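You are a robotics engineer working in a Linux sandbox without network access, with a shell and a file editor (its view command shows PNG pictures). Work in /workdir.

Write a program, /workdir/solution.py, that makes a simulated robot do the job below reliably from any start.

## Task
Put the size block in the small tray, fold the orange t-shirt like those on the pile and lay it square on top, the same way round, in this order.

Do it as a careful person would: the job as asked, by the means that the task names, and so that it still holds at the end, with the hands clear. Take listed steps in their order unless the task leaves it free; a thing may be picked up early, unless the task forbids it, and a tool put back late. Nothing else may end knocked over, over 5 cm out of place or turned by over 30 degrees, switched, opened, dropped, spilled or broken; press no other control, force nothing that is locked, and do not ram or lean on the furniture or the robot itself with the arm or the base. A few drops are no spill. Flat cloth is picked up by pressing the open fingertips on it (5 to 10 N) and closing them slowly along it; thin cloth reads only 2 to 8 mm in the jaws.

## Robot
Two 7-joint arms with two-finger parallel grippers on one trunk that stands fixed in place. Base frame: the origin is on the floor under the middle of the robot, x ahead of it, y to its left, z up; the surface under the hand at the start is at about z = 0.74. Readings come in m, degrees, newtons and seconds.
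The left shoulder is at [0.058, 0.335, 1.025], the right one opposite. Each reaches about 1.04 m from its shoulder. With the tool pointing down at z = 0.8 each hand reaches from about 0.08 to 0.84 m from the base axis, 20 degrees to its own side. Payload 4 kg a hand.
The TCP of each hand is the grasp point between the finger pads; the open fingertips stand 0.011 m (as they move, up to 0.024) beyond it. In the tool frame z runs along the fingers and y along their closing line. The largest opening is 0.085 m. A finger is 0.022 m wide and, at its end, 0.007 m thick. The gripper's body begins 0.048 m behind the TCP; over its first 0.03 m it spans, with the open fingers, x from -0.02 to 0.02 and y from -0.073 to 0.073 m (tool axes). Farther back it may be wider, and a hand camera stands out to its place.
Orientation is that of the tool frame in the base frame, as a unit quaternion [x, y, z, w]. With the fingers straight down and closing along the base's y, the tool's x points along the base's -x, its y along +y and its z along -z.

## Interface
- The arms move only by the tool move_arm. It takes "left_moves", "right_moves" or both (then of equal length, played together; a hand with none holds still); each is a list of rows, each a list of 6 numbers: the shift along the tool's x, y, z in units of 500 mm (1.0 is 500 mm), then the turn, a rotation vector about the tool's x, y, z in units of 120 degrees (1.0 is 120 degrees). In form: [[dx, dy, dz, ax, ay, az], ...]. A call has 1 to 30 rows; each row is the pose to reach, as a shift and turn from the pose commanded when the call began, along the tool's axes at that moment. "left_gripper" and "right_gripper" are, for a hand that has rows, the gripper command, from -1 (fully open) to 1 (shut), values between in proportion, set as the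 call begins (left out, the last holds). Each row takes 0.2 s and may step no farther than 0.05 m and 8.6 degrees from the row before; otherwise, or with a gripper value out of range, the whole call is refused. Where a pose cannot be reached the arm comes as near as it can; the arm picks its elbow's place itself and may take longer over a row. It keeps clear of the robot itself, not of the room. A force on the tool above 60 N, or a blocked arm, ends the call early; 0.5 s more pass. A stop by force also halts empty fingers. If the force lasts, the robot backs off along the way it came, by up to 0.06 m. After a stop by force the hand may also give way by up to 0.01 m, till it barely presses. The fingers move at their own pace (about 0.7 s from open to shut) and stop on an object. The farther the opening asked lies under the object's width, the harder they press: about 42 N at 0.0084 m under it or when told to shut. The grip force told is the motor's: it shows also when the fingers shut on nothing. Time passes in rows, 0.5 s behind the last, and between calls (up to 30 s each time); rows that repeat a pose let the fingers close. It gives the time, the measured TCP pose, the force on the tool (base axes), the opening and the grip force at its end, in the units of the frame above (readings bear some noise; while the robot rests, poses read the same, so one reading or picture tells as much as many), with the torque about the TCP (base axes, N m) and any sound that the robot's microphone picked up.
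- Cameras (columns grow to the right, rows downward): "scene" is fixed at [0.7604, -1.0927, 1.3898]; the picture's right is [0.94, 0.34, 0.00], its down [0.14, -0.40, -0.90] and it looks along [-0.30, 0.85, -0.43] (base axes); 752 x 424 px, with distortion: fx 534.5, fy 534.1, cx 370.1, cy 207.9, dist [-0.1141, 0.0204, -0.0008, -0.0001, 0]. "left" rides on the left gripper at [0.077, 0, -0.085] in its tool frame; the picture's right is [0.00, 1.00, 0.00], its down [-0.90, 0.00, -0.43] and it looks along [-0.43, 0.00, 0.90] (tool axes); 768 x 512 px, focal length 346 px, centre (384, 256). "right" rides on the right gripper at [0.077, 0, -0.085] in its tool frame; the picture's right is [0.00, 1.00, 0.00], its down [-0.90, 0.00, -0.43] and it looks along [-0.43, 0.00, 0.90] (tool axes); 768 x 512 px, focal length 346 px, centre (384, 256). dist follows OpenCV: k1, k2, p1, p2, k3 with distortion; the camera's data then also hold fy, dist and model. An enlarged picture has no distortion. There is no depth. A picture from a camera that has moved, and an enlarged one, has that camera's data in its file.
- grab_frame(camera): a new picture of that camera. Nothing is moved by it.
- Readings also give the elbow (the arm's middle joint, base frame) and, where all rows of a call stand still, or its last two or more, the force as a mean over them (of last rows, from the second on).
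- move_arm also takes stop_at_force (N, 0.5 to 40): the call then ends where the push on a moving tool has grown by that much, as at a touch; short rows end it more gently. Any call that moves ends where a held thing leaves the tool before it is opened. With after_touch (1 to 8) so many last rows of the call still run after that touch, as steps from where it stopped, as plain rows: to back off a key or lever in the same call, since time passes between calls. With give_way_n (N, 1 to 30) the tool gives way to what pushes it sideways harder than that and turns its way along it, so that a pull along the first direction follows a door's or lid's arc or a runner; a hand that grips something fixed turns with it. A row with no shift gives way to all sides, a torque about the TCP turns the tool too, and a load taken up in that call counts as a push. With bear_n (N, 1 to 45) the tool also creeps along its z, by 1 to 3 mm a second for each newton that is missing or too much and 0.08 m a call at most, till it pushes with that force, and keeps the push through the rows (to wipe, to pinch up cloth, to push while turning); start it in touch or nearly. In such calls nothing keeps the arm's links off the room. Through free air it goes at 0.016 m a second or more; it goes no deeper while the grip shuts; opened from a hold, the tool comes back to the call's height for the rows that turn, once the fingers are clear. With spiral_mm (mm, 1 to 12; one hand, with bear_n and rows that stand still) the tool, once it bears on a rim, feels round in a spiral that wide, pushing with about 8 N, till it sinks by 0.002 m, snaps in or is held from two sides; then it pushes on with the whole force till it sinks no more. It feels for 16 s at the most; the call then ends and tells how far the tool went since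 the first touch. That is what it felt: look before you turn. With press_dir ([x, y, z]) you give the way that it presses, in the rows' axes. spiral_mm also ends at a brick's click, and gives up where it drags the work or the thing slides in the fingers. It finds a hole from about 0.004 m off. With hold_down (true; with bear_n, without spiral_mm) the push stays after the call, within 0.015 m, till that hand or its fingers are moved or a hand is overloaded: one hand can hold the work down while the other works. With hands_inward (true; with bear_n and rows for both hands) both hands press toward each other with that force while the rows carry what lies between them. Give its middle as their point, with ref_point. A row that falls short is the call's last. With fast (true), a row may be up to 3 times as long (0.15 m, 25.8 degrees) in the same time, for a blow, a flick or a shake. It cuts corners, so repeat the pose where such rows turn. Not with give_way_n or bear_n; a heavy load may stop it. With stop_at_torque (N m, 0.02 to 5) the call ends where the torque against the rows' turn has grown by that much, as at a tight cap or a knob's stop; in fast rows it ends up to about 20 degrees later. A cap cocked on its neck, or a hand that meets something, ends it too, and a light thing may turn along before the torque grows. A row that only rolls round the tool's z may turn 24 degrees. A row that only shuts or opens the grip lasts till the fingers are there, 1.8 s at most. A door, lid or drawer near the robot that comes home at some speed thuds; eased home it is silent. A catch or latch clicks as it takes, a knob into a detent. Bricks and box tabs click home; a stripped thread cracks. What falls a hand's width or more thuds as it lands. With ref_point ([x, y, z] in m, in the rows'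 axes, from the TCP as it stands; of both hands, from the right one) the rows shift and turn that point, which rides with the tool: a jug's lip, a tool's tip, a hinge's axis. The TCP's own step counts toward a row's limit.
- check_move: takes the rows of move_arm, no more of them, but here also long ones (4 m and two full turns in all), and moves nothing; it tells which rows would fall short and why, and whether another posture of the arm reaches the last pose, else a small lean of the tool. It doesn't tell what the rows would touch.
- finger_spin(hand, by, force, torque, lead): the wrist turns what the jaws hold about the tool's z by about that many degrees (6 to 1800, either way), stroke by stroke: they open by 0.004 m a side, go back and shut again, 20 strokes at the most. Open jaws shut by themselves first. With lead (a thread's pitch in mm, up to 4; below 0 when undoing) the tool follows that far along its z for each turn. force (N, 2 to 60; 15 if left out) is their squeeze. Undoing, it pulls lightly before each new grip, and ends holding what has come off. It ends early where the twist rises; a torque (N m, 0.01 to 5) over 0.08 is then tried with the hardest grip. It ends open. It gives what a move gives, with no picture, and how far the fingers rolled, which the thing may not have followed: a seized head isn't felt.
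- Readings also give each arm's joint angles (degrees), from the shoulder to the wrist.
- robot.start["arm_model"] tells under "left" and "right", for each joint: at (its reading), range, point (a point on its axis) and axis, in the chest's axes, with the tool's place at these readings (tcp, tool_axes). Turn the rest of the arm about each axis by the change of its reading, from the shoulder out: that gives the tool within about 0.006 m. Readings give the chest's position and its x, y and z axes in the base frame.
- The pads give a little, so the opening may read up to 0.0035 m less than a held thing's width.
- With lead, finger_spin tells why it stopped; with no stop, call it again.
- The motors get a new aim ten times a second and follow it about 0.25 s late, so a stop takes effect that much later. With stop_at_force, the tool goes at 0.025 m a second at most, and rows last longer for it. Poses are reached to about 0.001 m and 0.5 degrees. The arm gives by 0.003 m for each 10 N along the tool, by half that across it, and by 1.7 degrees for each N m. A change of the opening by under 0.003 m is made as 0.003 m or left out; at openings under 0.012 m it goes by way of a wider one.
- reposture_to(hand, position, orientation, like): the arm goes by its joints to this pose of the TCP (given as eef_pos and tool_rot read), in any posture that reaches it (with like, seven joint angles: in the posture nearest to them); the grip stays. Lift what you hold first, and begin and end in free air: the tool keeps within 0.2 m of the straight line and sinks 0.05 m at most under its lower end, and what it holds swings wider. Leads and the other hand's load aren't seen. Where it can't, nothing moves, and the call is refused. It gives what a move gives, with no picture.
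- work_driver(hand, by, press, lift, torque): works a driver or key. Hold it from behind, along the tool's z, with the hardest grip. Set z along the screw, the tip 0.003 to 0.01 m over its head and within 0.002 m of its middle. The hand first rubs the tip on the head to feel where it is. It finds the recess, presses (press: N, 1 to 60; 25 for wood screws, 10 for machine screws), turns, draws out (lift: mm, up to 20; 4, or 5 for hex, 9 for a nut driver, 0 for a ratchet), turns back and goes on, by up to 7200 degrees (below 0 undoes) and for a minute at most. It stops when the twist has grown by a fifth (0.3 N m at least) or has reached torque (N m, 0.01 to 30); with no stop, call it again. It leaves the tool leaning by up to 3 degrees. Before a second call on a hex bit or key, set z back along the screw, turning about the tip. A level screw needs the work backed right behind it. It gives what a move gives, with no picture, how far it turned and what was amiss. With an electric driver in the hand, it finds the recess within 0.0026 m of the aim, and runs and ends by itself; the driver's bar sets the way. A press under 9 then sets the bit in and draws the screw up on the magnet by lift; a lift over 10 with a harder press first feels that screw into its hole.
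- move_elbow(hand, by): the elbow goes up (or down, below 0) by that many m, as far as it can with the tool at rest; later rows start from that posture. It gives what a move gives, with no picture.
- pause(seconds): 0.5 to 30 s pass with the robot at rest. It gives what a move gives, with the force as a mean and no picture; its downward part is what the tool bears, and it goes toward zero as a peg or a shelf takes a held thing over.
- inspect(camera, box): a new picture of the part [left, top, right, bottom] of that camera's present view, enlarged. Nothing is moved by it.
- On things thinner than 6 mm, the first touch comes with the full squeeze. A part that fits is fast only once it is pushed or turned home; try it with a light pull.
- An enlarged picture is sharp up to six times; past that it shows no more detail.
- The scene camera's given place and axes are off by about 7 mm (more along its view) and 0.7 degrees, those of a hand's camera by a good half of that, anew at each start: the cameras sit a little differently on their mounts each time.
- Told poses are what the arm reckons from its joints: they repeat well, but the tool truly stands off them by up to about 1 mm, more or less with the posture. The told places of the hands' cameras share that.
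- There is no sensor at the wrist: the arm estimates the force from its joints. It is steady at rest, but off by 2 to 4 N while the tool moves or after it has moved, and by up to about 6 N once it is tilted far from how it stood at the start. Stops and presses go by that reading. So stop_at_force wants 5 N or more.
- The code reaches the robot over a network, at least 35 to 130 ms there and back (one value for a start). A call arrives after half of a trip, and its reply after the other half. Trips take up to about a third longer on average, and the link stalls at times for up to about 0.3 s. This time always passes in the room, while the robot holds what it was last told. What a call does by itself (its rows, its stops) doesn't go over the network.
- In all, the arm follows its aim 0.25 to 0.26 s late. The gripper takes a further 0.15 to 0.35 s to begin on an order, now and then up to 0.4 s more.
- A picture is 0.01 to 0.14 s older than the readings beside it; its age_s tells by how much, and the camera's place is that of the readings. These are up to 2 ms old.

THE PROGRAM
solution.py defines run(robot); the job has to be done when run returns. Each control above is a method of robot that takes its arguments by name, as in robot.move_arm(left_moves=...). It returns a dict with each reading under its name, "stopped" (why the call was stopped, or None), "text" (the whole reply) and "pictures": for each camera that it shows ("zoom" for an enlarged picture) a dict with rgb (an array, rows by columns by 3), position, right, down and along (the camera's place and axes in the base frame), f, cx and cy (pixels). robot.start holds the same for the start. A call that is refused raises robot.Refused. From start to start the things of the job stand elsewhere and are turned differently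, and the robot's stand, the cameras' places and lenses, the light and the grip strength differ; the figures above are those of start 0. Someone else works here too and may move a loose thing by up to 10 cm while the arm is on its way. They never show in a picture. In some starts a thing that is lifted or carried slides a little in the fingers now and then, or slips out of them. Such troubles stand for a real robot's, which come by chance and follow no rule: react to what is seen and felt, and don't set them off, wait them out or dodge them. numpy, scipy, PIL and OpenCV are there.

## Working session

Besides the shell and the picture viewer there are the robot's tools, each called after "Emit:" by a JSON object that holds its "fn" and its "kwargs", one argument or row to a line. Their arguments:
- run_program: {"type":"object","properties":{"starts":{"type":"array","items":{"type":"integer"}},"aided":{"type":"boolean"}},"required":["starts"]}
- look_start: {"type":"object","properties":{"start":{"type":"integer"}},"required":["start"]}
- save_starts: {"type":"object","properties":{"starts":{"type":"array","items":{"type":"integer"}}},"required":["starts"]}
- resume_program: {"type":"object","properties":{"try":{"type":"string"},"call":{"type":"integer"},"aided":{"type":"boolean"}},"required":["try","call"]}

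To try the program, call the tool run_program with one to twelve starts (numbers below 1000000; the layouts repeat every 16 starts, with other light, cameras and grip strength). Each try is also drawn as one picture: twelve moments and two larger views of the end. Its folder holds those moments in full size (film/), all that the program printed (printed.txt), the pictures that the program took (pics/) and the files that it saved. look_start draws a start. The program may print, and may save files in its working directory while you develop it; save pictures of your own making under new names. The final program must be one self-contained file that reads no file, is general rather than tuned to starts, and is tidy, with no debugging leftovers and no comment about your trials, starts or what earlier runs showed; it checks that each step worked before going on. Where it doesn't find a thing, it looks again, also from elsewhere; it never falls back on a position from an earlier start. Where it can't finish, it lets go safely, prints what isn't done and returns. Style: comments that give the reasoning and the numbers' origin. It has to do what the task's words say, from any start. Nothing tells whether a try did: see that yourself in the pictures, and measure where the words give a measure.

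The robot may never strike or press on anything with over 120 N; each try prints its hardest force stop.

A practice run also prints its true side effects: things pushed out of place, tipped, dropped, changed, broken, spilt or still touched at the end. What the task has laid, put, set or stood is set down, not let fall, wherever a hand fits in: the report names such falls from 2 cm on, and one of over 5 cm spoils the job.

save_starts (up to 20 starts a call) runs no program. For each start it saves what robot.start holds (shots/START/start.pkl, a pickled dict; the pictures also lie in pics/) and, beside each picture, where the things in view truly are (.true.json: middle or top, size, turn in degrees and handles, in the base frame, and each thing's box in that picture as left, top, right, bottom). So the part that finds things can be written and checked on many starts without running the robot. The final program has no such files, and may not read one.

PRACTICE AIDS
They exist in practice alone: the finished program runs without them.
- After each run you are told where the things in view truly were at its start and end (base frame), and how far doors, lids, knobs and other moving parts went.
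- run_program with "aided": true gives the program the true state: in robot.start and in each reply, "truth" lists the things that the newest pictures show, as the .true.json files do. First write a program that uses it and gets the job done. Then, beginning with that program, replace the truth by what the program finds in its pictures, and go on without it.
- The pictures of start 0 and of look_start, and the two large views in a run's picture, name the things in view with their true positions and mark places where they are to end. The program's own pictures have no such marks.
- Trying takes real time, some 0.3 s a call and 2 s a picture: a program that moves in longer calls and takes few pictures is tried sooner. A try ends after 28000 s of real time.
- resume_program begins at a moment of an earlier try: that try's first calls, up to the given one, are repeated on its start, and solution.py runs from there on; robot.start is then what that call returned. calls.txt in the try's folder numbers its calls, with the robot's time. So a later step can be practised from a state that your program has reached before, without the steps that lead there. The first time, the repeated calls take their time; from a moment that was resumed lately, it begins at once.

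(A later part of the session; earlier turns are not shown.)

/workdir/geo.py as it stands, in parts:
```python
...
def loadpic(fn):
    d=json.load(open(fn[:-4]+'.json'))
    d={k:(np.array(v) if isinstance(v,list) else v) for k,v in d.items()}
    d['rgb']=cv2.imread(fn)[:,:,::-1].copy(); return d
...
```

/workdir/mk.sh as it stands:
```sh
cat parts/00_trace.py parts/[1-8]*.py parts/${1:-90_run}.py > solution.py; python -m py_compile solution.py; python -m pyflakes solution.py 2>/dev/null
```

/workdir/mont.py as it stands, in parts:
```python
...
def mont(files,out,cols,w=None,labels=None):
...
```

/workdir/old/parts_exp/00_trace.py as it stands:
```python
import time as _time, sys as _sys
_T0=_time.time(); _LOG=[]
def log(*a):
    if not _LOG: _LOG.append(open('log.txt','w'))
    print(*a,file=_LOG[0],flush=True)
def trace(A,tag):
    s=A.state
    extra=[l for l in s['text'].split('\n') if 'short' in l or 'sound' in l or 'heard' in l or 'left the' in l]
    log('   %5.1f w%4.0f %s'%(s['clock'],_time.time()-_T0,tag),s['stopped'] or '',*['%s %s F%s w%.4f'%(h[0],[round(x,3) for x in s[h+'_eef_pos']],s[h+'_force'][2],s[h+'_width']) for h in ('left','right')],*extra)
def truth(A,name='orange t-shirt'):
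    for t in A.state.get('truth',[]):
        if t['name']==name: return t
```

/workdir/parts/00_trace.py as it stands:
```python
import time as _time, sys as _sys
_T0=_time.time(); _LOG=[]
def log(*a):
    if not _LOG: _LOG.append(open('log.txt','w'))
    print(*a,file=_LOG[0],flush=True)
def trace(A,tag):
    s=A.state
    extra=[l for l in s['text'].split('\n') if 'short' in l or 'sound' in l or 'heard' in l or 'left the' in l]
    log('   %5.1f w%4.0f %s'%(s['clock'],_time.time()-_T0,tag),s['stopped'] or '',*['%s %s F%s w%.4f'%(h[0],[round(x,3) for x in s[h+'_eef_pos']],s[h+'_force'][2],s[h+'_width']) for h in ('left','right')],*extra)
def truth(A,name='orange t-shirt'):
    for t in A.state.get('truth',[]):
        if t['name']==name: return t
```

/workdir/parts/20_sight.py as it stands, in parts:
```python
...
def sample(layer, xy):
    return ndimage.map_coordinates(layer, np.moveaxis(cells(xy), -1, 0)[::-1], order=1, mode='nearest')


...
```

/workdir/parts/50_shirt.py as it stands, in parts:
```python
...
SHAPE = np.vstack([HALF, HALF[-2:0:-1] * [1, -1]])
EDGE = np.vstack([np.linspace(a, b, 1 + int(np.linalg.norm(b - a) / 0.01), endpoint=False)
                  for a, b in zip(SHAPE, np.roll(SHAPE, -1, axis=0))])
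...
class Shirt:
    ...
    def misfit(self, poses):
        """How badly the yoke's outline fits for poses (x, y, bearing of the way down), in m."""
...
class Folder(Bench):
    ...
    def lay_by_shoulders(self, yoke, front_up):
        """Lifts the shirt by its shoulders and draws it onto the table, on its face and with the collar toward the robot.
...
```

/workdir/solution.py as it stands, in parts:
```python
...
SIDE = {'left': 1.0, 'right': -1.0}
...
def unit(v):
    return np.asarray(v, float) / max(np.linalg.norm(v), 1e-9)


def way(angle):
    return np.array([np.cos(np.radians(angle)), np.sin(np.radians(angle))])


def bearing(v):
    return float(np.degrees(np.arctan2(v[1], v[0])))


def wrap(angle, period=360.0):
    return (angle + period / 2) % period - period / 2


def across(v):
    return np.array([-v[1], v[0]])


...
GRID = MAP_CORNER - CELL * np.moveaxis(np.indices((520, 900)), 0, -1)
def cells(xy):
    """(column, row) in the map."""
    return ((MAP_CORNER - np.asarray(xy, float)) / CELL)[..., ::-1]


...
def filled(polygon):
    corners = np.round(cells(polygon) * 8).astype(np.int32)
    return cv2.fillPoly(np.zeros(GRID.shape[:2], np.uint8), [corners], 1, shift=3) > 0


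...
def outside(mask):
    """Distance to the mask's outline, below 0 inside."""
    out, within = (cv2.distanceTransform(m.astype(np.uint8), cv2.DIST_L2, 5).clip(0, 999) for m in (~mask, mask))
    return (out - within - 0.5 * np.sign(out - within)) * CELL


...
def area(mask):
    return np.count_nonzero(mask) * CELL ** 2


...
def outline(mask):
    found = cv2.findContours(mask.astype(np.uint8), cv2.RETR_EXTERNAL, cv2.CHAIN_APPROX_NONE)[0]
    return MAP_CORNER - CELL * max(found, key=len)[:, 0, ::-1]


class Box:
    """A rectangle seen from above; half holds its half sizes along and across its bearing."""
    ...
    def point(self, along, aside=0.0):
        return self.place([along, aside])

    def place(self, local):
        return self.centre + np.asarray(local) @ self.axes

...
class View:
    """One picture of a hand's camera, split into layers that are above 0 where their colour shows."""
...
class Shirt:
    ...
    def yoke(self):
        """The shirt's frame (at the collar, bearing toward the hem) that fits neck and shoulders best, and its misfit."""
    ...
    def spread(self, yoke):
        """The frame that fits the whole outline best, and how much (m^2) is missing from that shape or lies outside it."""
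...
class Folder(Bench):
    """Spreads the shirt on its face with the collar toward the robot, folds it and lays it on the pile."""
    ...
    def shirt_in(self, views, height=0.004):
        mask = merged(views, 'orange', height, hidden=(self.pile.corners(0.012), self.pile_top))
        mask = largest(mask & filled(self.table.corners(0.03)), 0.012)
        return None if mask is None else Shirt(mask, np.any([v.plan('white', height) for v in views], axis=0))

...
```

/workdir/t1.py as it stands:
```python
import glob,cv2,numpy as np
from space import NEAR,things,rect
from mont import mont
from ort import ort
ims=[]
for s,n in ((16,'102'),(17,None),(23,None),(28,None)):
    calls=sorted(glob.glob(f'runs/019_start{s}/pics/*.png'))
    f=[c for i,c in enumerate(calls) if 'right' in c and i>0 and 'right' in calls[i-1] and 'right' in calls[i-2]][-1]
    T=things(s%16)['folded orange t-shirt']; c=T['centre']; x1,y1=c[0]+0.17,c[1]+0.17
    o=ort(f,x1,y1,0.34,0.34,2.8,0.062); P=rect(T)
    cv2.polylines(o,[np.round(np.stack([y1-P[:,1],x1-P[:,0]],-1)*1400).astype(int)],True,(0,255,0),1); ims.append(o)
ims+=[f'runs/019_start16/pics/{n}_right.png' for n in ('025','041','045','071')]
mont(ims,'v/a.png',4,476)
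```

```bash
cd /workdir; cat parts/50_shirt* parts/90_run*
```

```text
# ---------------------------------------------------------------- the shirt

# Half the outline of the shirt lying flat, measured in pictures from above, as (down from the collar, aside):
# neck, collar, shoulder, sleeve with its upper and lower tip, armpit, hem.
HALF = np.array([(0.010, 0), (0.006, 0.035), (0, 0.059), (0.014, 0.070), (0.051, 0.152), (0.092, 0.2135), (0.142, 0.271),
                 (0.230, 0.2025), (0.219, 0.17), (0.483, 0.175), (0.483, 0)])
SHAPE = np.vstack([HALF, HALF[-2:0:-1] * [1, -1]])
EDGE = np.vstack([np.linspace(a, b, 1 + int(np.linalg.norm(b - a) / 0.01), endpoint=False)
                  for a, b in zip(SHAPE, np.roll(SHAPE, -1, axis=0))])
YOKE = EDGE[EDGE[:, 0] < 0.075]
CHEST = np.array([(down, aside) for down in (0.075, 0.11) for aside in np.linspace(-0.14, 0.14, 8)])
PRINT = Box((0.15, 0), 0, (0.055, 0.035))
SHOULDER_GRIP = np.array([0.066, 0.164])  # 8 mm inside the edge, at the sleeve's seam.
SLOPE = 33.0  # Of the edge there, in degrees.
LENGTH = HALF[-1, 0]


class Shirt:
    """What a survey shows of the shirt: its patch on the map and what is seen of its print."""

    def __init__(self, mask, marks):
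        self.mask, self.marks = mask, GRID[marks & mask]
        self.field, self.edge = outside(mask), outline(mask)
        self.front_up = len(self.marks) * CELL ** 2 > 0.0002

    def tip(self, direction, among=None):
        """The middle of that part of the outline which lies farthest in a direction."""
        edge = self.edge if among is None else self.edge[among]
        if not len(edge):
            raise Trouble('a corner of the shirt was not found')
        depth = edge @ unit(direction)
        close = (depth > depth.max() - 0.003) & (np.linalg.norm(edge - edge[depth.argmax()], axis=1) < 0.03)
        return edge[close].mean(0)

    def misfit(self, poses):
        """How badly the yoke's outline fits for poses (x, y, bearing of the way down), in m."""
        along = way(poses[:, 2]).T[:, None]
        aside = along[..., ::-1] * [-1, 1]

        def depths(local):
            return sample(self.field, poses[:, None, :2] + local[:, :1] * along + local[:, 1:] * aside)

        cost = np.abs(depths(YOKE)).clip(0, 0.012).mean(1) + depths(CHEST).clip(0, 0.012).mean(1)
        if self.front_up:
            offset = np.median(self.marks, axis=0) - poses[:, None, :2]
            local = np.stack([(offset * along).sum(-1), (offset * aside).sum(-1)], -1)[:, 0]
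            cost += 0.1 * PRINT.distance(local).clip(0, 0.05)
        return cost

    def yoke(self):
        """The shirt's frame (at the collar, bearing toward the hem) that fits neck and shoulders best, and its misfit."""
        poses = np.array([(*(p - 0.01 * way(a)), a) for p in self.edge[::3] for a in range(0, 360, 4)])
        fits = [optimize.minimize(lambda q: self.misfit(q[None] * [1, 1, 400])[0], start / [1, 1, 400], method='Nelder-Mead',
                                  options={'initial_simplex': start / [1, 1, 400] + 0.005 * np.eye(4, 3), 'xatol': 3e-4, 'fatol': 1e-5})
                for start in poses[np.argsort(self.misfit(poses))[:8]]]
        best = min(fits, key=lambda fit: fit.fun)
        return Box(best.x[:2], wrap(400 * best.x[2])), best.fun

    def spread(self, yoke):
        """The frame that fits the whole outline best, and how much (m^2) is missing from that shape or lies outside it."""
        best = optimize.least_squares(lambda q: sample(self.field, Box(q[:2], 400 * q[2]).place(EDGE)),
                                      [*yoke.centre, yoke.angle / 400], loss='cauchy', f_scale=0.005, diff_step=None, x_scale=0.01).x
        pose = Box(best[:2], wrap(400 * best[2]))
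        shape = outside(filled(pose.place(SHAPE)))
        return pose, area((shape < -0.015) & ~self.mask) + area((shape > 0.015) & self.mask)


class Folder(Bench):
    """Spreads the shirt on its face with the collar toward the robot, folds it and lays it on the pile."""

    @property
    def collar_x(self):
        """Where the collar is to lie: at the near edge, for the hem to be in reach, but clear of the trunk."""
        return max(self.near + 0.03, 0.25)

    def shirt_in(self, views, height=0.004):
        mask = merged(views, 'orange', height, hidden=(self.pile.corners(0.012), self.pile_top))
        mask = largest(mask & filled(self.table.corners(0.03)), 0.012)
        return None if mask is None else Shirt(mask, np.any([v.plan('white', height) for v in views], axis=0))

    def find_shirt(self, height=0.004, ahead=0.2):
        for views in itertools.chain([self.survey(self.lane, ahead)], self.sweep(0.2)):
            shirt = self.shirt_in(views, height)
            if shirt:
                return shirt
        raise Trouble('the shirt was not found')

    def grasp_anywhere(self, shirt):
        """The left hand takes the top of a heap, or else the tip that sticks out farthest."""
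        arms, hand = self.arms, 'left'
        middle = GRID[shirt.mask].mean(0)
        arms.move({'right': [self.stand_by('right')], hand: [(at(middle, 0.22), frame(-60, 20))]}, jaws={hand: JAWS})
        # A heap covers under a third of the flat shirt's 0.18 m^2. Closing high up takes only its top layers.
        if area(shirt.mask) < 0.055:
            R = frame(*stance(hand, middle, 90, slack=60))
            for height in (0.06, 0.045):
                arms.move({hand: [(at(middle, 0.12), R), (at(middle, height), R)]}, speed=0.2, jaws={hand: JAWS})
                arms.hold([hand], jaws=0.0)
                if arms.width(hand) > 0.001:
                    return
        inside = self.table.distance(shirt.edge) < -0.01
        tip = shirt.edge[np.argmax(np.linalg.norm(shirt.edge - middle, axis=1) * inside)]
        xy = tip + 0.02 * unit(middle - tip)
        pinch(arms, {hand: (xy, frame(*stance(hand, xy, bearing(middle - tip), slack=90)))})

    def trail(self, hand):
        """Lets the shirt hang from one hand and draws it out on the table toward that hand's side.

        The tip that hung lowest trails behind; the other hand pinches it. Returns how far apart the hands then hold it.
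        """
        arms, free, side = self.arms, OTHER[hand], SIDE[hand]
        x, R = max(self.near + 0.22, 0.46), frame(-90 * side, 20)
        arms.move({free: [self.stand_by(free)]}, jaws={free: OPEN})
        carry(arms, {hand: [(at(arms.pos(hand), 0.25), None), (at([x, self.lane - 0.17 * side], 0.53), R)]}, speed=0.3, soft=True, rest=3)
        carry(arms, {hand: [(at([x, self.lane + aside * side], height), R) for aside, height in ((-0.2, 0.46), (-0.09, 0.3), (0.26, 0.06))]},
              speed=0.25)
        arms.move({free: [camera_pose([x - 0.08, self.lane - 0.14 * side], 0.45)]}, rest=1)
        shirt = self.shirt_in([self.view(free)])
        if not shirt:
            raise Trouble('the trailing tip was not seen')
        tip = shirt.tip([0, -side])
        body = GRID[shirt.mask & (np.linalg.norm(GRID - tip, axis=-1) < 0.05)].mean(0)
        xy = tip + 0.018 * unit(body - tip)
        pinch(arms, {free: (xy, frame(*stance(free, xy, 90)))})
        return np.linalg.norm(arms.pos(hand) - arms.pos(free))

    def lay_by_diagonal(self, shirt):
        """Brings neck and shoulders into view.

        The lowest point of a hanging shirt is a corner of the hem or a sleeve, and the lowest from there lies diagonally
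        opposite. Held taut by such a pair and drawn over the table, the shirt lies folded along that line, its yoke flat.
        """
        arms, hand = self.arms, 'left'
        self.grasp_anywhere(shirt)
        span = self.trail(hand)
        for _ in range(2):
            log('span', span)
            if span > 0.41:
                break
            release(arms, [hand])
            hand = OTHER[hand]
            span = self.trail(hand)
        end, half = max(self.near + 0.07, 0.32), min(span, 0.5) / 2

        def both(*stops):
            return {h: [(at([end + ahead, self.lane + half * SIDE[h]], height), frame(-90 * SIDE[h], lean)) for ahead, height, lean in stops]
                    for h in HANDS}

        carry(arms, both((0.17, 0.15, 25), (0.3, 0.46, 45)), speed=0.3, soft=True, rest=2)
        carry(arms, both((0.39, 0.42, 45), (0.38, 0.3, 45), (0.0, 0.04, 20)), speed=0.25)
        release(arms, HANDS)

    def lay_by_shoulders(self, yoke, front_up):
        """Lifts the shirt by its shoulders and draws it onto the table, on its face and with the collar toward the robot.

        Where that would cross the arms, it is given a quarter turn first, and the hands change shoulders next time.
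        """
        arms = self.arms
        # The side of the shirt that goes to the left hand, and the bearing of the line from the right hand to the left.
        mirror = -1 if front_up else 1
        line, goal = 90 + wrap(yoke.angle + 90 * mirror - 90), 90
        end = np.array([self.collar_x + SHOULDER_GRIP[0], self.lane])
        if abs(line - 90) > 105:
            mirror, line = -mirror, 90 + wrap(line + 90)
            goal = 0 if line < 90 else 180
            end = np.array([self.near + 0.29, self.lane]) - 0.16 * way(goal - 90)
        points = {h: yoke.place(SHOULDER_GRIP * [1, mirror * SIDE[h]]) for h in HANDS}
        # Turning the hands swings the sleeves by 55 degrees toward the side that will lie uppermost, so that they don't get under it.
        turns = {h: goal - line + SIDE[h] * (mirror * SLOPE - 55) for h in HANDS}
        grips = {h: stance(h, points[h], line - SIDE[h] * mirror * SLOPE, slack=30, turn=turns[h]) for h in HANDS}
        log('shoulders', points, line, goal, grips, turns)
        pinch(arms, {h: (points[h], frame(*grips[h])) for h in HANDS})
        start, half, hang = np.mean(list(points.values()), axis=0), SHOULDER_GRIP[1] - 0.003, LENGTH - SHOULDER_GRIP[0]

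        def both(*stops):
            """stops: (middle between the hands, height, share of the turn, degrees by which the sleeves swing back)"""
            return {h: [(at(middle + SIDE[h] * half * way(line + share * (goal - line)), height),
                         frame(grips[h][0] + share * turns[h] + SIDE[h] * back, (1 - share) * grips[h][1]))
                        for middle, height, share, back in stops] for h in HANDS}

        def ahead(by):
            return end + by * way(goal - 90)

        carry(arms, both((start, 0.11, 0, 0), *[(start + share * (ahead(0.3) - start), 0.2 + share * (hang - 0.14), share, 0)
                                                for share in (0.25, 0.5, 0.75, 1)], (ahead(hang + 0.04), hang + 0.055, 1, 0)),
              speed=0.3, soft=True, rest=2)
        # Down at 45 degrees, the cloth is laid as fast as it is drawn.
        carry(arms, both((ahead(hang - 0.05), hang - 0.035, 1, 0), (ahead(0.14), 0.14, 1, 0), (ahead(0.025), 0.033, 1, 15),
                         (ahead(0), 0.028, 1, 15)), speed=0.2)
        release(arms, HANDS)

    def spread_out(self):
        """Works the shirt until it lies flat on its face. Returns it and its frame."""
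        for attempt in range(9):
            try:
                shirt = self.find_shirt()
                yoke, misfit = shirt.yoke()
                pose, amiss = shirt.spread(yoke)
                log('SHIRT area %.3f front %s yoke' % (area(shirt.mask), shirt.front_up), yoke.centre, round(yoke.angle), 'misfit %.4f' % misfit,
                    'pose', pose.centre, round(pose.angle, 1), 'amiss %.4f' % amiss)
                if amiss < 0.004 and not shirt.front_up and abs(pose.angle) < 12 and pose.centre[0] < self.collar_x + 0.04:
                    return shirt, pose
                if misfit < 0.0035 and area(shirt.mask) > 0.07:
                    self.lay_by_shoulders(yoke, shirt.front_up)
                else:
                    self.lay_by_diagonal(shirt)
            except Trouble as trouble:
                log('trouble', trouble)
                self.arms.let_go()
        raise Trouble('the shirt could not be spread out')

    def fold_side(self, shirt, pose, hand):
        """Folds the side next to that hand onto the back: it takes the hem's corner, the other hand the sleeve's tip."""
        arms, other, side = self.arms, OTHER[hand], SIDE[hand]
        local = pose.local(shirt.edge) * [1, side]
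        down, out = pose.axes[0], side * pose.axes[1]
        tip = shirt.tip(out - 0.15 * down, local[:, 0] < 0.25)
        corner = shirt.tip(out + down, local[:, 0] > 0.35)
        top = unit(tip - pose.point(0.05, 0.15 * side))
        points = {hand: corner - 0.02 * down - 0.008 * out, other: tip - 0.022 * top + 0.008 * side * -across(top)}
        # The sleeve's edge is mirrored by the fold, so its hand turns with it.
        turns = {hand: 0.0, other: -2 * wrap(bearing(top) - pose.angle)}
        grips = {hand: stance(hand, points[hand], pose.angle), other: next(stances(other, points[other], [bearing(top)], least=35), None)}
        if not grips[other]:
            raise Trouble('the sleeve is out of reach')
        log('side', hand, 'tip', pose.local(tip), 'corner', pose.local(corner), grips, turns)
        arms.move({hand: [(at(points[hand], 0.2), frame(*grips[hand]))]})
        pinch(arms, {h: (points[h], frame(*grips[h])) for h in HANDS})
        # The pinch draws in about a centimetre of cloth, so the fold comes that much nearer to the middle than it is aimed.
        crease = self.pile.half[1] + 0.011
        paths = {h: [] for h in HANDS}
        for share, h in itertools.product(np.linspace(0, 1, 7)[1:], HANDS):
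            radius, angle = (points[h] - pose.centre) @ out - crease, np.pi * share
            lean = grips[h][1] + (share * (15 - grips[h][1]) if h == other else 0)
            paths[h].append((at(points[h] - radius * (1 - np.cos(angle)) * out, TIPS + 0.75 * radius * np.sin(angle) + 0.012 * share),
                             frame(grips[h][0] + share * turns[h], lean)))
        carry(arms, paths, speed=0.2)
        release(arms, HANDS)
        arms.move({other: [(at([pose.centre[0] + 0.15, self.lane - 0.14 * side], 0.3), frame(0, 20))]})

    def fold_half(self, shirt, strip):
        """Carries the hem's corners over to the shoulders."""
        arms, down = self.arms, strip.axes[0]
        collar = (shirt.tip(-down) - strip.centre) @ down
        corners = {h: shirt.tip(down + SIDE[h] * strip.axes[1]) for h in HANDS}
        points = {h: strip.point(strip.local(corners[h])[0] - 0.012, strip.local(corners[h])[1] - 0.02 * SIDE[h]) for h in HANDS}
        grips = {h: min(stances(h, points[h], strip.angle - SIDE[h] * np.arange(30, 91, 7.5)), default=None,
                        key=lambda s: 1.5 * max(s[1], 40) + SIDE[h] * s[0]) for h in HANDS}
        if not all(grips.values()):
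            raise Trouble('the hem is out of reach')
        log('half', corners, grips, collar)
        pinch(arms, {h: (points[h], frame(*grips[h])) for h in HANDS}, jaws=0.05, thick=0.008)
        paths = {h: [] for h in HANDS}
        for share, h in itertools.product(np.linspace(0, 1, 9)[1:], HANDS):
            # The hem reaches 3 cm beyond the fingers, and is to end 2 cm short of the collar's edge.
            begin, end = strip.local(points[h]), np.array([collar + 0.05, SIDE[h] * (strip.half[1] - 0.027)])
            angle, mirrored = np.pi * share, min(-HEADS[0], 180 + SIDE[h] * (grips[h][0] - strip.angle))
            xy = strip.place(begin + (end - begin) * (1 - np.cos(angle)) / 2)
            head = grips[h][0] + share * (strip.angle - SIDE[h] * mirrored - grips[h][0])
            paths[h].append((at(xy, TIPS + 0.375 * (begin[0] - end[0]) * np.sin(angle) + 0.018 * share),
                             frame(head, grips[h][1] + share * (20 - grips[h][1]))))
        carry(arms, paths, speed=0.2)
        release(arms, HANDS)

    def lay_on_pile(self, bundle):
        """Lifts the bundle by its fold, sets its collar end on the pile's and draws it over, which turns its front up."""
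        arms, pile = self.arms, self.pile
        half, leans = bundle.half[1] - 0.028, {'left': 45, 'right': 10}
        points = {h: bundle.point(bundle.half[0] - 0.012, half * SIDE[h]) for h in HANDS}
        frames = {h: frame(bundle.angle - 90 * SIDE[h], leans[h]) for h in HANDS}
        pinch(arms, {h: (points[h], frames[h]) for h in HANDS}, jaws=0.055, thick=0.012)
        hang = 2 * bundle.half[0]

        def both(*stops):
            """stops: (Box, place along it, height of the pinched cloth). Both hands roll about the fold as far as the reach needs."""
            paths = {h: [] for h in HANDS}
            for box, along, height in stops:
                for roll in range(0, 91, 3):
                    turned = {h: rolled(frame(box.angle - 90 * SIDE[h], leans[h]), -box.axes[1], roll) for h in HANDS}
                    poses = {h: (at(box.point(along, half * SIDE[h]), height) + 0.018 * R @ frames[h].T @ UP, R) for h, R in turned.items()}
                    if all(strain(h, *poses[h]) <= 0 for h in HANDS):
                        break
                log('   stop', along, height, roll)
                for h in HANDS:
                    paths[h].append(poses[h])
            return paths

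        fold, top = bundle.half[0] - 0.012, self.pile_top
        carry(arms, both((bundle, fold - 0.04, 0.1), (bundle, fold - 0.13, 0.22), (bundle, fold - 0.13, top + hang + 0.03)), speed=0.2)
        collar = pile.half[0]
        carry(arms, both((pile, 0.0, top + hang + 0.03), (pile, collar, top + hang + 0.03)), speed=0.2, soft=True, rest=2)
        carry(arms, both((pile, collar, top + hang - 0.012), (pile, collar - 0.06, top + hang - 0.06), (pile, 0.0, top + 0.115),
                         (pile, 0.05 - collar, top + 0.035), (pile, 0.033 - collar, top + 0.025)), speed=0.15)
        release(arms, HANDS, 0.04)

    def fold(self):
        shirt, pose = self.spread_out()
        self.fold_side(shirt, pose, 'left')
        self.fold_side(self.find_shirt(), pose, 'right')
        shirt = self.find_shirt(0.01)
        strip = Box.fit(shirt.mask).facing(pose.angle)
        log('STRIP', pose.local(strip.centre), strip.angle - pose.angle, 2 * strip.half, 'out', strip.distance(shirt.edge).max())
        self.restore_tray(shirt.edge[:, 1].max())
        self.fold_half(shirt, strip)
        shirt = self.find_shirt(0.015, 0.1)
        bundle = Box.fit(shirt.mask).facing(pose.angle)
        log('BUNDLE', pose.local(bundle.centre), bundle.angle - pose.angle, 2 * bundle.half, 'out', bundle.distance(shirt.edge).max())
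        self.lay_on_pile(bundle)
        self.arms.rise(HANDS, 0.25)
        self.arms.move({'left': [self.stand_by('left')], 'right': [camera_pose(self.pile.centre - [0.05, 0], 0.5, 0, 16)]}, jaws={'right': OPEN}, rest=1)
        self.view('right')
        for head in (-60, 60):
            self.arms.move({'right': [camera_pose(self.pile.centre - 0.28 * way(head), 0.3, head, 60)]}, rest=1)
            self.view('right')


def run(robot):
    np.set_printoptions(precision=3, suppress=True)
    job = Folder(robot)
    try:
        job.get_ready()
        block = job.block_to_tray()
        job.measure_pile()
        job.calibrate(block)
        job.measure_pile()
        job.make_room()
        job.fold()
    except Trouble as trouble:
        job.arms.let_go()
        print('Not done:', trouble)
```

```bash
cd /workdir; echo 'cat parts/00_trace.py parts/[1-8]*.py parts/${1:-90_run}.py > solution.py; python -m py_compile solution.py' > mk.sh; sh mk.sh; ls t1.py; cat geo.py | head -40; ls runs/008_start15/pics | tail -5; ls runs/012_start15/pics | tail -5; cat ort.py; cat lastrun.sh; cat mont.py
```

```text
t1.py
import numpy as np, cv2, json, pickle
def loadpic(fn):
    d=json.load(open(fn[:-4]+'.json'))
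    d={k:(np.array(v) if isinstance(v,list) else v) for k,v in d.items()}
    d['rgb']=cv2.imread(fn)[:,:,::-1].copy(); return d
def project(pic,P):
    P=np.asarray(P,float); d=P-pic['position']
    z=d@pic['along']; x=d@pic['right']/z; y=d@pic['down']/z
    if 'dist' in pic and pic['dist'] is not None:
        k1,k2,p1,p2,k3=pic['dist']; r2=x*x+y*y; g=1+k1*r2+k2*r2*r2+k3*r2**3
        x,y=x*g+2*p1*x*y+p2*(r2+2*x*x), y*g+p1*(r2+2*y*y)+2*p2*x*y
    return np.stack([pic['cx']+pic['f']*x,pic['cy']+pic.get('fy',pic['f'])*y],-1),z
def ortho(pic,z=0.742,xr=(0.1,1.1),yr=(-0.9,0.7),res=0.002):
    xs=np.arange(xr[1],xr[0],-res); ys=np.arange(yr[1],yr[0],-res)
    X,Y=np.meshgrid(xs,ys,indexing='ij'); uv,d=project(pic,np.stack([X,Y,np.full_like(X,z)],-1))
    uv[d<0.02]=-10
    return cv2.remap(pic['rgb'],uv[...,0].astype('f4'),uv[...,1].astype('f4'),cv2.INTER_LINEAR)
032_left.png
038_left.json
038_left.png
039_right.json
039_right.png
052_zoom.png
058_left.json
058_left.png
059_right.json
059_right.png
import sys,glob,cv2,numpy as np
from geo import loadpic,project
from mont import mont
def ort(f,x1=0.95,y1=0.35,w=0.8,h=0.7,k=2.0,z=0.004,marks=True):
    p=loadpic(f); n=500*k
    X,Y=np.meshgrid(x1-np.arange(int(h*n))/n,y1-np.arange(int(w*n))/n,indexing='ij')
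    uv=project(p,np.dstack([X,Y,X*0+0.74+z]))[0].astype('f4')
    o=cv2.remap(p['rgb'],np.clip(uv,-9,2000),None,cv2.INTER_CUBIC)[:,:,::-1].copy()
    if marks:
      for x in np.arange(0,1.2,0.1):
        for y in np.arange(-0.9,0.9,0.1):
            cv2.drawMarker(o,(int(round((y1-y)*n)),int(round((x1-x)*n))),(255,255,255),cv2.MARKER_CROSS,7)
    return o
if __name__=='__main__':
    a=sys.argv; x1,y1,w,h,k=map(float,a[1].split(','))
    mont([ort(f,x1,y1,w,h,k) for f in a[3:]],'/workdir/v/a.png',int(a[2]),labels=[f[5:] for f in a[3:]])
d=${1:-$(ls -d runs/* | tail -1)}; cut -c1-${4:-230} $d/log.txt; python mont.py v/a.png ${2:-4} ${3:-480} $(ls $d/pics/*.png | tail -n +2)
import sys,cv2,numpy as np
def mont(files,out,cols,w=None,labels=None):
    ims=[]
    for i,f in enumerate(files):
        im=cv2.imread(f) if isinstance(f,str) else f.copy()
        if w: im=cv2.resize(im,(w,int(im.shape[0]*w/im.shape[1])),interpolation=cv2.INTER_AREA)
        lab=labels[i] if labels else (f[-28:] if isinstance(f,str) else str(i))
        cv2.putText(im,lab,(4,14),0,0.45,(0,0,0),3);cv2.putText(im,lab,(4,14),0,0.45,(0,255,255),1)
        ims.append(im)
    H=max(i.shape[0] for i in ims);W=max(i.shape[1] for i in ims)
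    rows=(len(ims)+cols-1)//cols
    M=np.zeros((rows*H,cols*W,3),np.uint8)
    for i,im in enumerate(ims):
        M[i//cols*H:i//cols*H+im.shape[0],i%cols*W:i%cols*W+im.shape[1]]=im
    cv2.imwrite(out,M)
if __name__=='__main__':
    mont(sys.argv[4:],sys.argv[1],int(sys.argv[2]),int(sys.argv[3]))
```

```bash
cd /workdir; cat t1.py; time python t1.py
```

```text
import glob,cv2,numpy as np
from space import NEAR,things,rect
from mont import mont
from ort import ort
ims=[]
for s,n in ((16,'102'),(17,None),(23,None),(28,None)):
    calls=sorted(glob.glob(f'runs/019_start{s}/pics/*.png'))
    f=[c for i,c in enumerate(calls) if 'right' in c and i>0 and 'right' in calls[i-1] and 'right' in calls[i-2]][-1]
    T=things(s%16)['folded orange t-shirt']; c=T['centre']; x1,y1=c[0]+0.17,c[1]+0.17
    o=ort(f,x1,y1,0.34,0.34,2.8,0.062); P=rect(T)
    cv2.polylines(o,[np.round(np.stack([y1-P[:,1],x1-P[:,0]],-1)*1400).astype(int)],True,(0,255,0),1); ims.append(o)
ims+=[f'runs/019_start16/pics/{n}_right.png' for n in ('025','041','045','071')]
mont(ims,'v/a.png',4,476)
real	0m0.635s
user	0m0.577s
sys	0m0.090s
```

```bash
cd /workdir; cat > t1.py <<'E'
import glob,time,cv2,numpy as np
import solution as S
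from geo import loadpic
from mont import mont
np.set_printoptions(precision=3,suppress=True)
def draw(shirt,boxes,x1=0.95,y1=0.35,w=0.8,h=0.7):
    im=np.zeros(shirt.mask.shape+(3,),np.uint8); im[shirt.mask]=(0,110,220)
    c=np.round(S.cells(shirt.marks)).astype(int); im[c[:,1],c[:,0]]=255
    for b,col in boxes:
        cv2.polylines(im,[np.round(S.cells(b.place(S.SHAPE))).astype(np.int32)],True,col,1)
    a=S.cells([x1,y1]).astype(int)
    return im[a[1]:a[1]+int(h/0.002),a[0]:a[0]+int(w/0.002)]
if __name__=='__main__':
  F=S.Folder.__new__(S.Folder); F.pile=S.Box((0.654,-0.477),8,(0.118,0.106)); F.pile_top=0.062; F.table=S.Box((0.6,-0.15),0,(0.31,0.6))
  ims=[]
  for r in ('008','012'):
    fs=sorted(glob.glob(f'runs/{r}_start15/pics/*t.png'))[-2:]
    views=[S.View(loadpic(f),0.085) for f in fs]
    t=time.time(); sh=F.shirt_in(views); yoke,mis=sh.yoke(); pose,am=sh.spread(yoke)
    print(r,S.area(sh.mask),sh.front_up,yoke.centre,yoke.angle,mis,pose.centre,pose.angle,am,time.time()-t)
    ims.append(draw(sh,[(yoke,(0,255,0)),(pose,(255,255,0))]))
  mont(ims,'v/a.png',2)
E
python t1.py
```

```text
008 0.11791199999999999 True [ 0.598 -0.215] 134.1784802475459 0.001959575340151787 [ 0.601 -0.216] 135.20553049435716 0.043879999999999995 0.5546286106109619
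012 0.17390799999999998 True [0.362 0.057] -14.715947943902847 0.009286122396588326 [ 0.339 -0.058] 0.8472876952063757 0.000988 0.546088695526123
```

View /workdir/v/a.png

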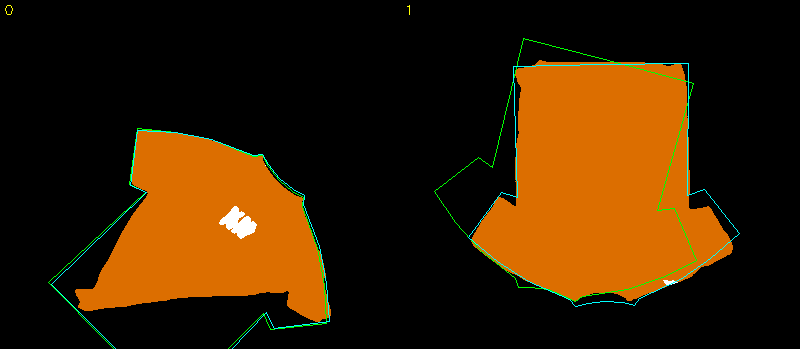

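```bash
cd /workdir; python - <<'E'
import re
p='parts/50_shirt.py'; s=open(p).read()
s=s.replace("""        self.mask, self.marks = mask, GRID[marks & mask]
        self.field, self.edge = outside(mask), outline(mask)
""","""        self.mask, self.field, self.edge = mask, outside(mask), outline(mask)
        # The table can pass for the print along the outline, where the cameras disagree.
        self.marks = GRID[marks & (self.field < -0.015)]
""")
open(p,'w').write(s)
E
sh mk.sh; python t1.py; python - <<'E'
import solution as S, numpy as np
# sign check for sleeve grip
for hand in ('left','right'):
    side=S.SIDE[hand]; pose=S.Box((0.3,0),0)
    tip=pose.point(0.142,0.271*side); top=S.unit(tip-pose.point(0.05,0.15*side))
    print(hand,top,tip-0.022*top+0.008*side*-S.across(top), S.bearing(top))
E
```

```text
008 0.11791199999999999 True [ 0.598 -0.215] 134.1784802475459 0.001959575340151787 [ 0.601 -0.216] 135.20553049435716 0.043879999999999995 0.5566468238830566
012 0.17390799999999998 False [0.362 0.057] -14.715947943902847 0.0042861225083470345 [ 0.339 -0.058] 0.8472876952063757 0.000988 0.5218183994293213
left [0.60525006 0.7960354 ] [0.43505278 0.24864522] 52.75316187455884
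right [ 0.60525006 -0.7960354 ] [ 0.43505278 -0.24864522] -52.75316187455886
```

```bash
cd /workdir; cat > t2.py <<'E'
from t1 import *
F=S.Folder.__new__(S.Folder); F.pile=S.Box((0.654,-0.477),8,(0.118,0.106)); F.pile_top=0.062; F.table=S.Box((0.6,-0.15),0,(0.31,0.6))
fs=sorted(glob.glob(f'runs/012_start15/pics/*t.png'))[-2:]
views=[S.View(loadpic(f),0.085) for f in fs]
sh=F.shirt_in(views)
print(sh.misfit(np.array([[0.339,-0.058,0.85],[0.345,-0.058,0.85],[0.35,-0.058,0.85],[0.335,-0.058,0.85]])))
print(S.sample(sh.field,S.Box((0.339,-0.058),0.85).place(S.YOKE))*1000)
E
python t2.py; python ort.py 0.9,0.3,0.7,0.65,1.4 2 $(ls runs/012_start15/pics/*t.png | tail -2)
```

```text
[0.005 0.007 0.008 0.006]
[16.001 17.131 17.517 16.021 14.112 12.109  9.343 10.875  5.658  1.119
  0.409  1.05  -0.887 -0.862 -0.785 -0.813 -0.416 -0.764 -0.74  -1.637
 -1.579 -1.764 -3.346 -5.784 -6.142 -7.706 -5.407 -4.09  -3.003 -2.163
 -1.561 -0.266 -0.02   0.226  1.523  2.116  1.697  6.121 10.297  7.244
  6.143 10.155 13.741 16.257 16.871]
```

View /workdir/v/a.png

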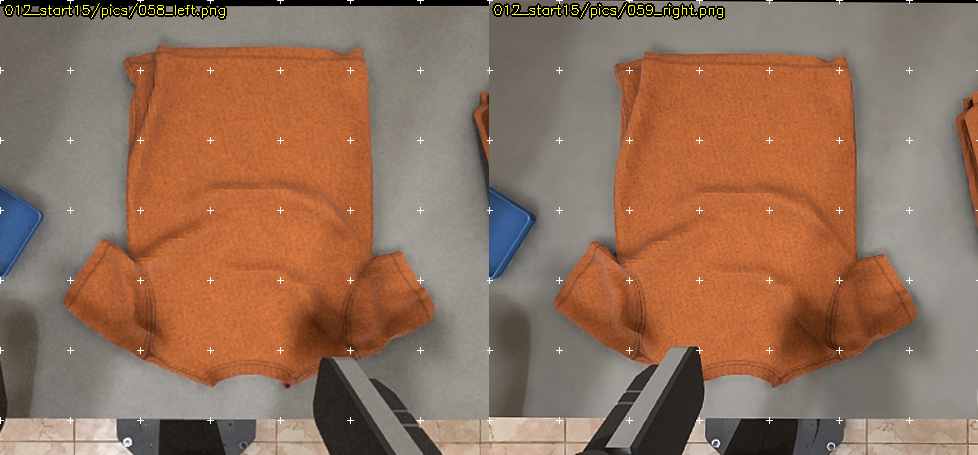

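```bash
cd /workdir; python - <<'E'
p='parts/50_shirt.py'; s=open(p).read()
a=s.index("    def spread(self, yoke):"); b=s.index("class Folder")
s=s[:a]+'''    def spread(self):
        """The frame that fits the whole outline best, and how much (m^2) is missing from that shape or lies outside it."""
        def depths(q):
            return sample(self.field, Box(q[:2], 400 * q[2]).place(EDGE))

        # The flat shirt's centre of area lies 0.235 m down from the collar.
        starts = [[*(GRID[self.mask].mean(0) - 0.235 * way(a)), a / 400] for a in range(0, 360, 10)]
        best = optimize.least_squares(depths, min(starts, key=lambda q: np.abs(depths(q)).mean()), loss='cauchy', f_scale=0.005).x
        pose = Box(best[:2], wrap(400 * best[2]))
        shape = outside(filled(pose.place(SHAPE)))
        return pose, area((shape < -0.015) & ~self.mask) + area((shape > 0.015) & self.mask)


'''+s[b:]
s=s.replace("pose, amiss = shirt.spread(yoke)","pose, amiss = shirt.spread()")
s=s.replace("""                if misfit < 0.0035 and area(shirt.mask) > 0.07:
""","""                if amiss < 0.008 and misfit > 0.0025:
                    self.lay_by_shoulders(pose, shirt.front_up)
                elif misfit < 0.0035 and area(shirt.mask) > 0.07:
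""")
open(p,'w').write(s)
E
sh mk.sh; sed -i 's/sh.spread(yoke)/sh.spread()/' t1.py; python t1.py; python -c "
import solution as S
m=S.filled(S.Box((0.3,0),0).place(S.SHAPE)); print(S.GRID[m].mean(0), S.area(m))"
```

```text
008 0.11791199999999999 True [ 0.598 -0.215] 134.1784802475459 0.001959575340151787 [0.515 0.17 ] -97.59223994607567 0.04430799999999999 0.6598470211029053
012 0.17390799999999998 False [0.362 0.057] -14.715947943902847 0.0042861225083470345 [ 0.339 -0.058] 0.8678581077014087 0.000968 0.6316666603088379
[ 5.42281619e-01 -4.30893945e-04] 0.178624
```

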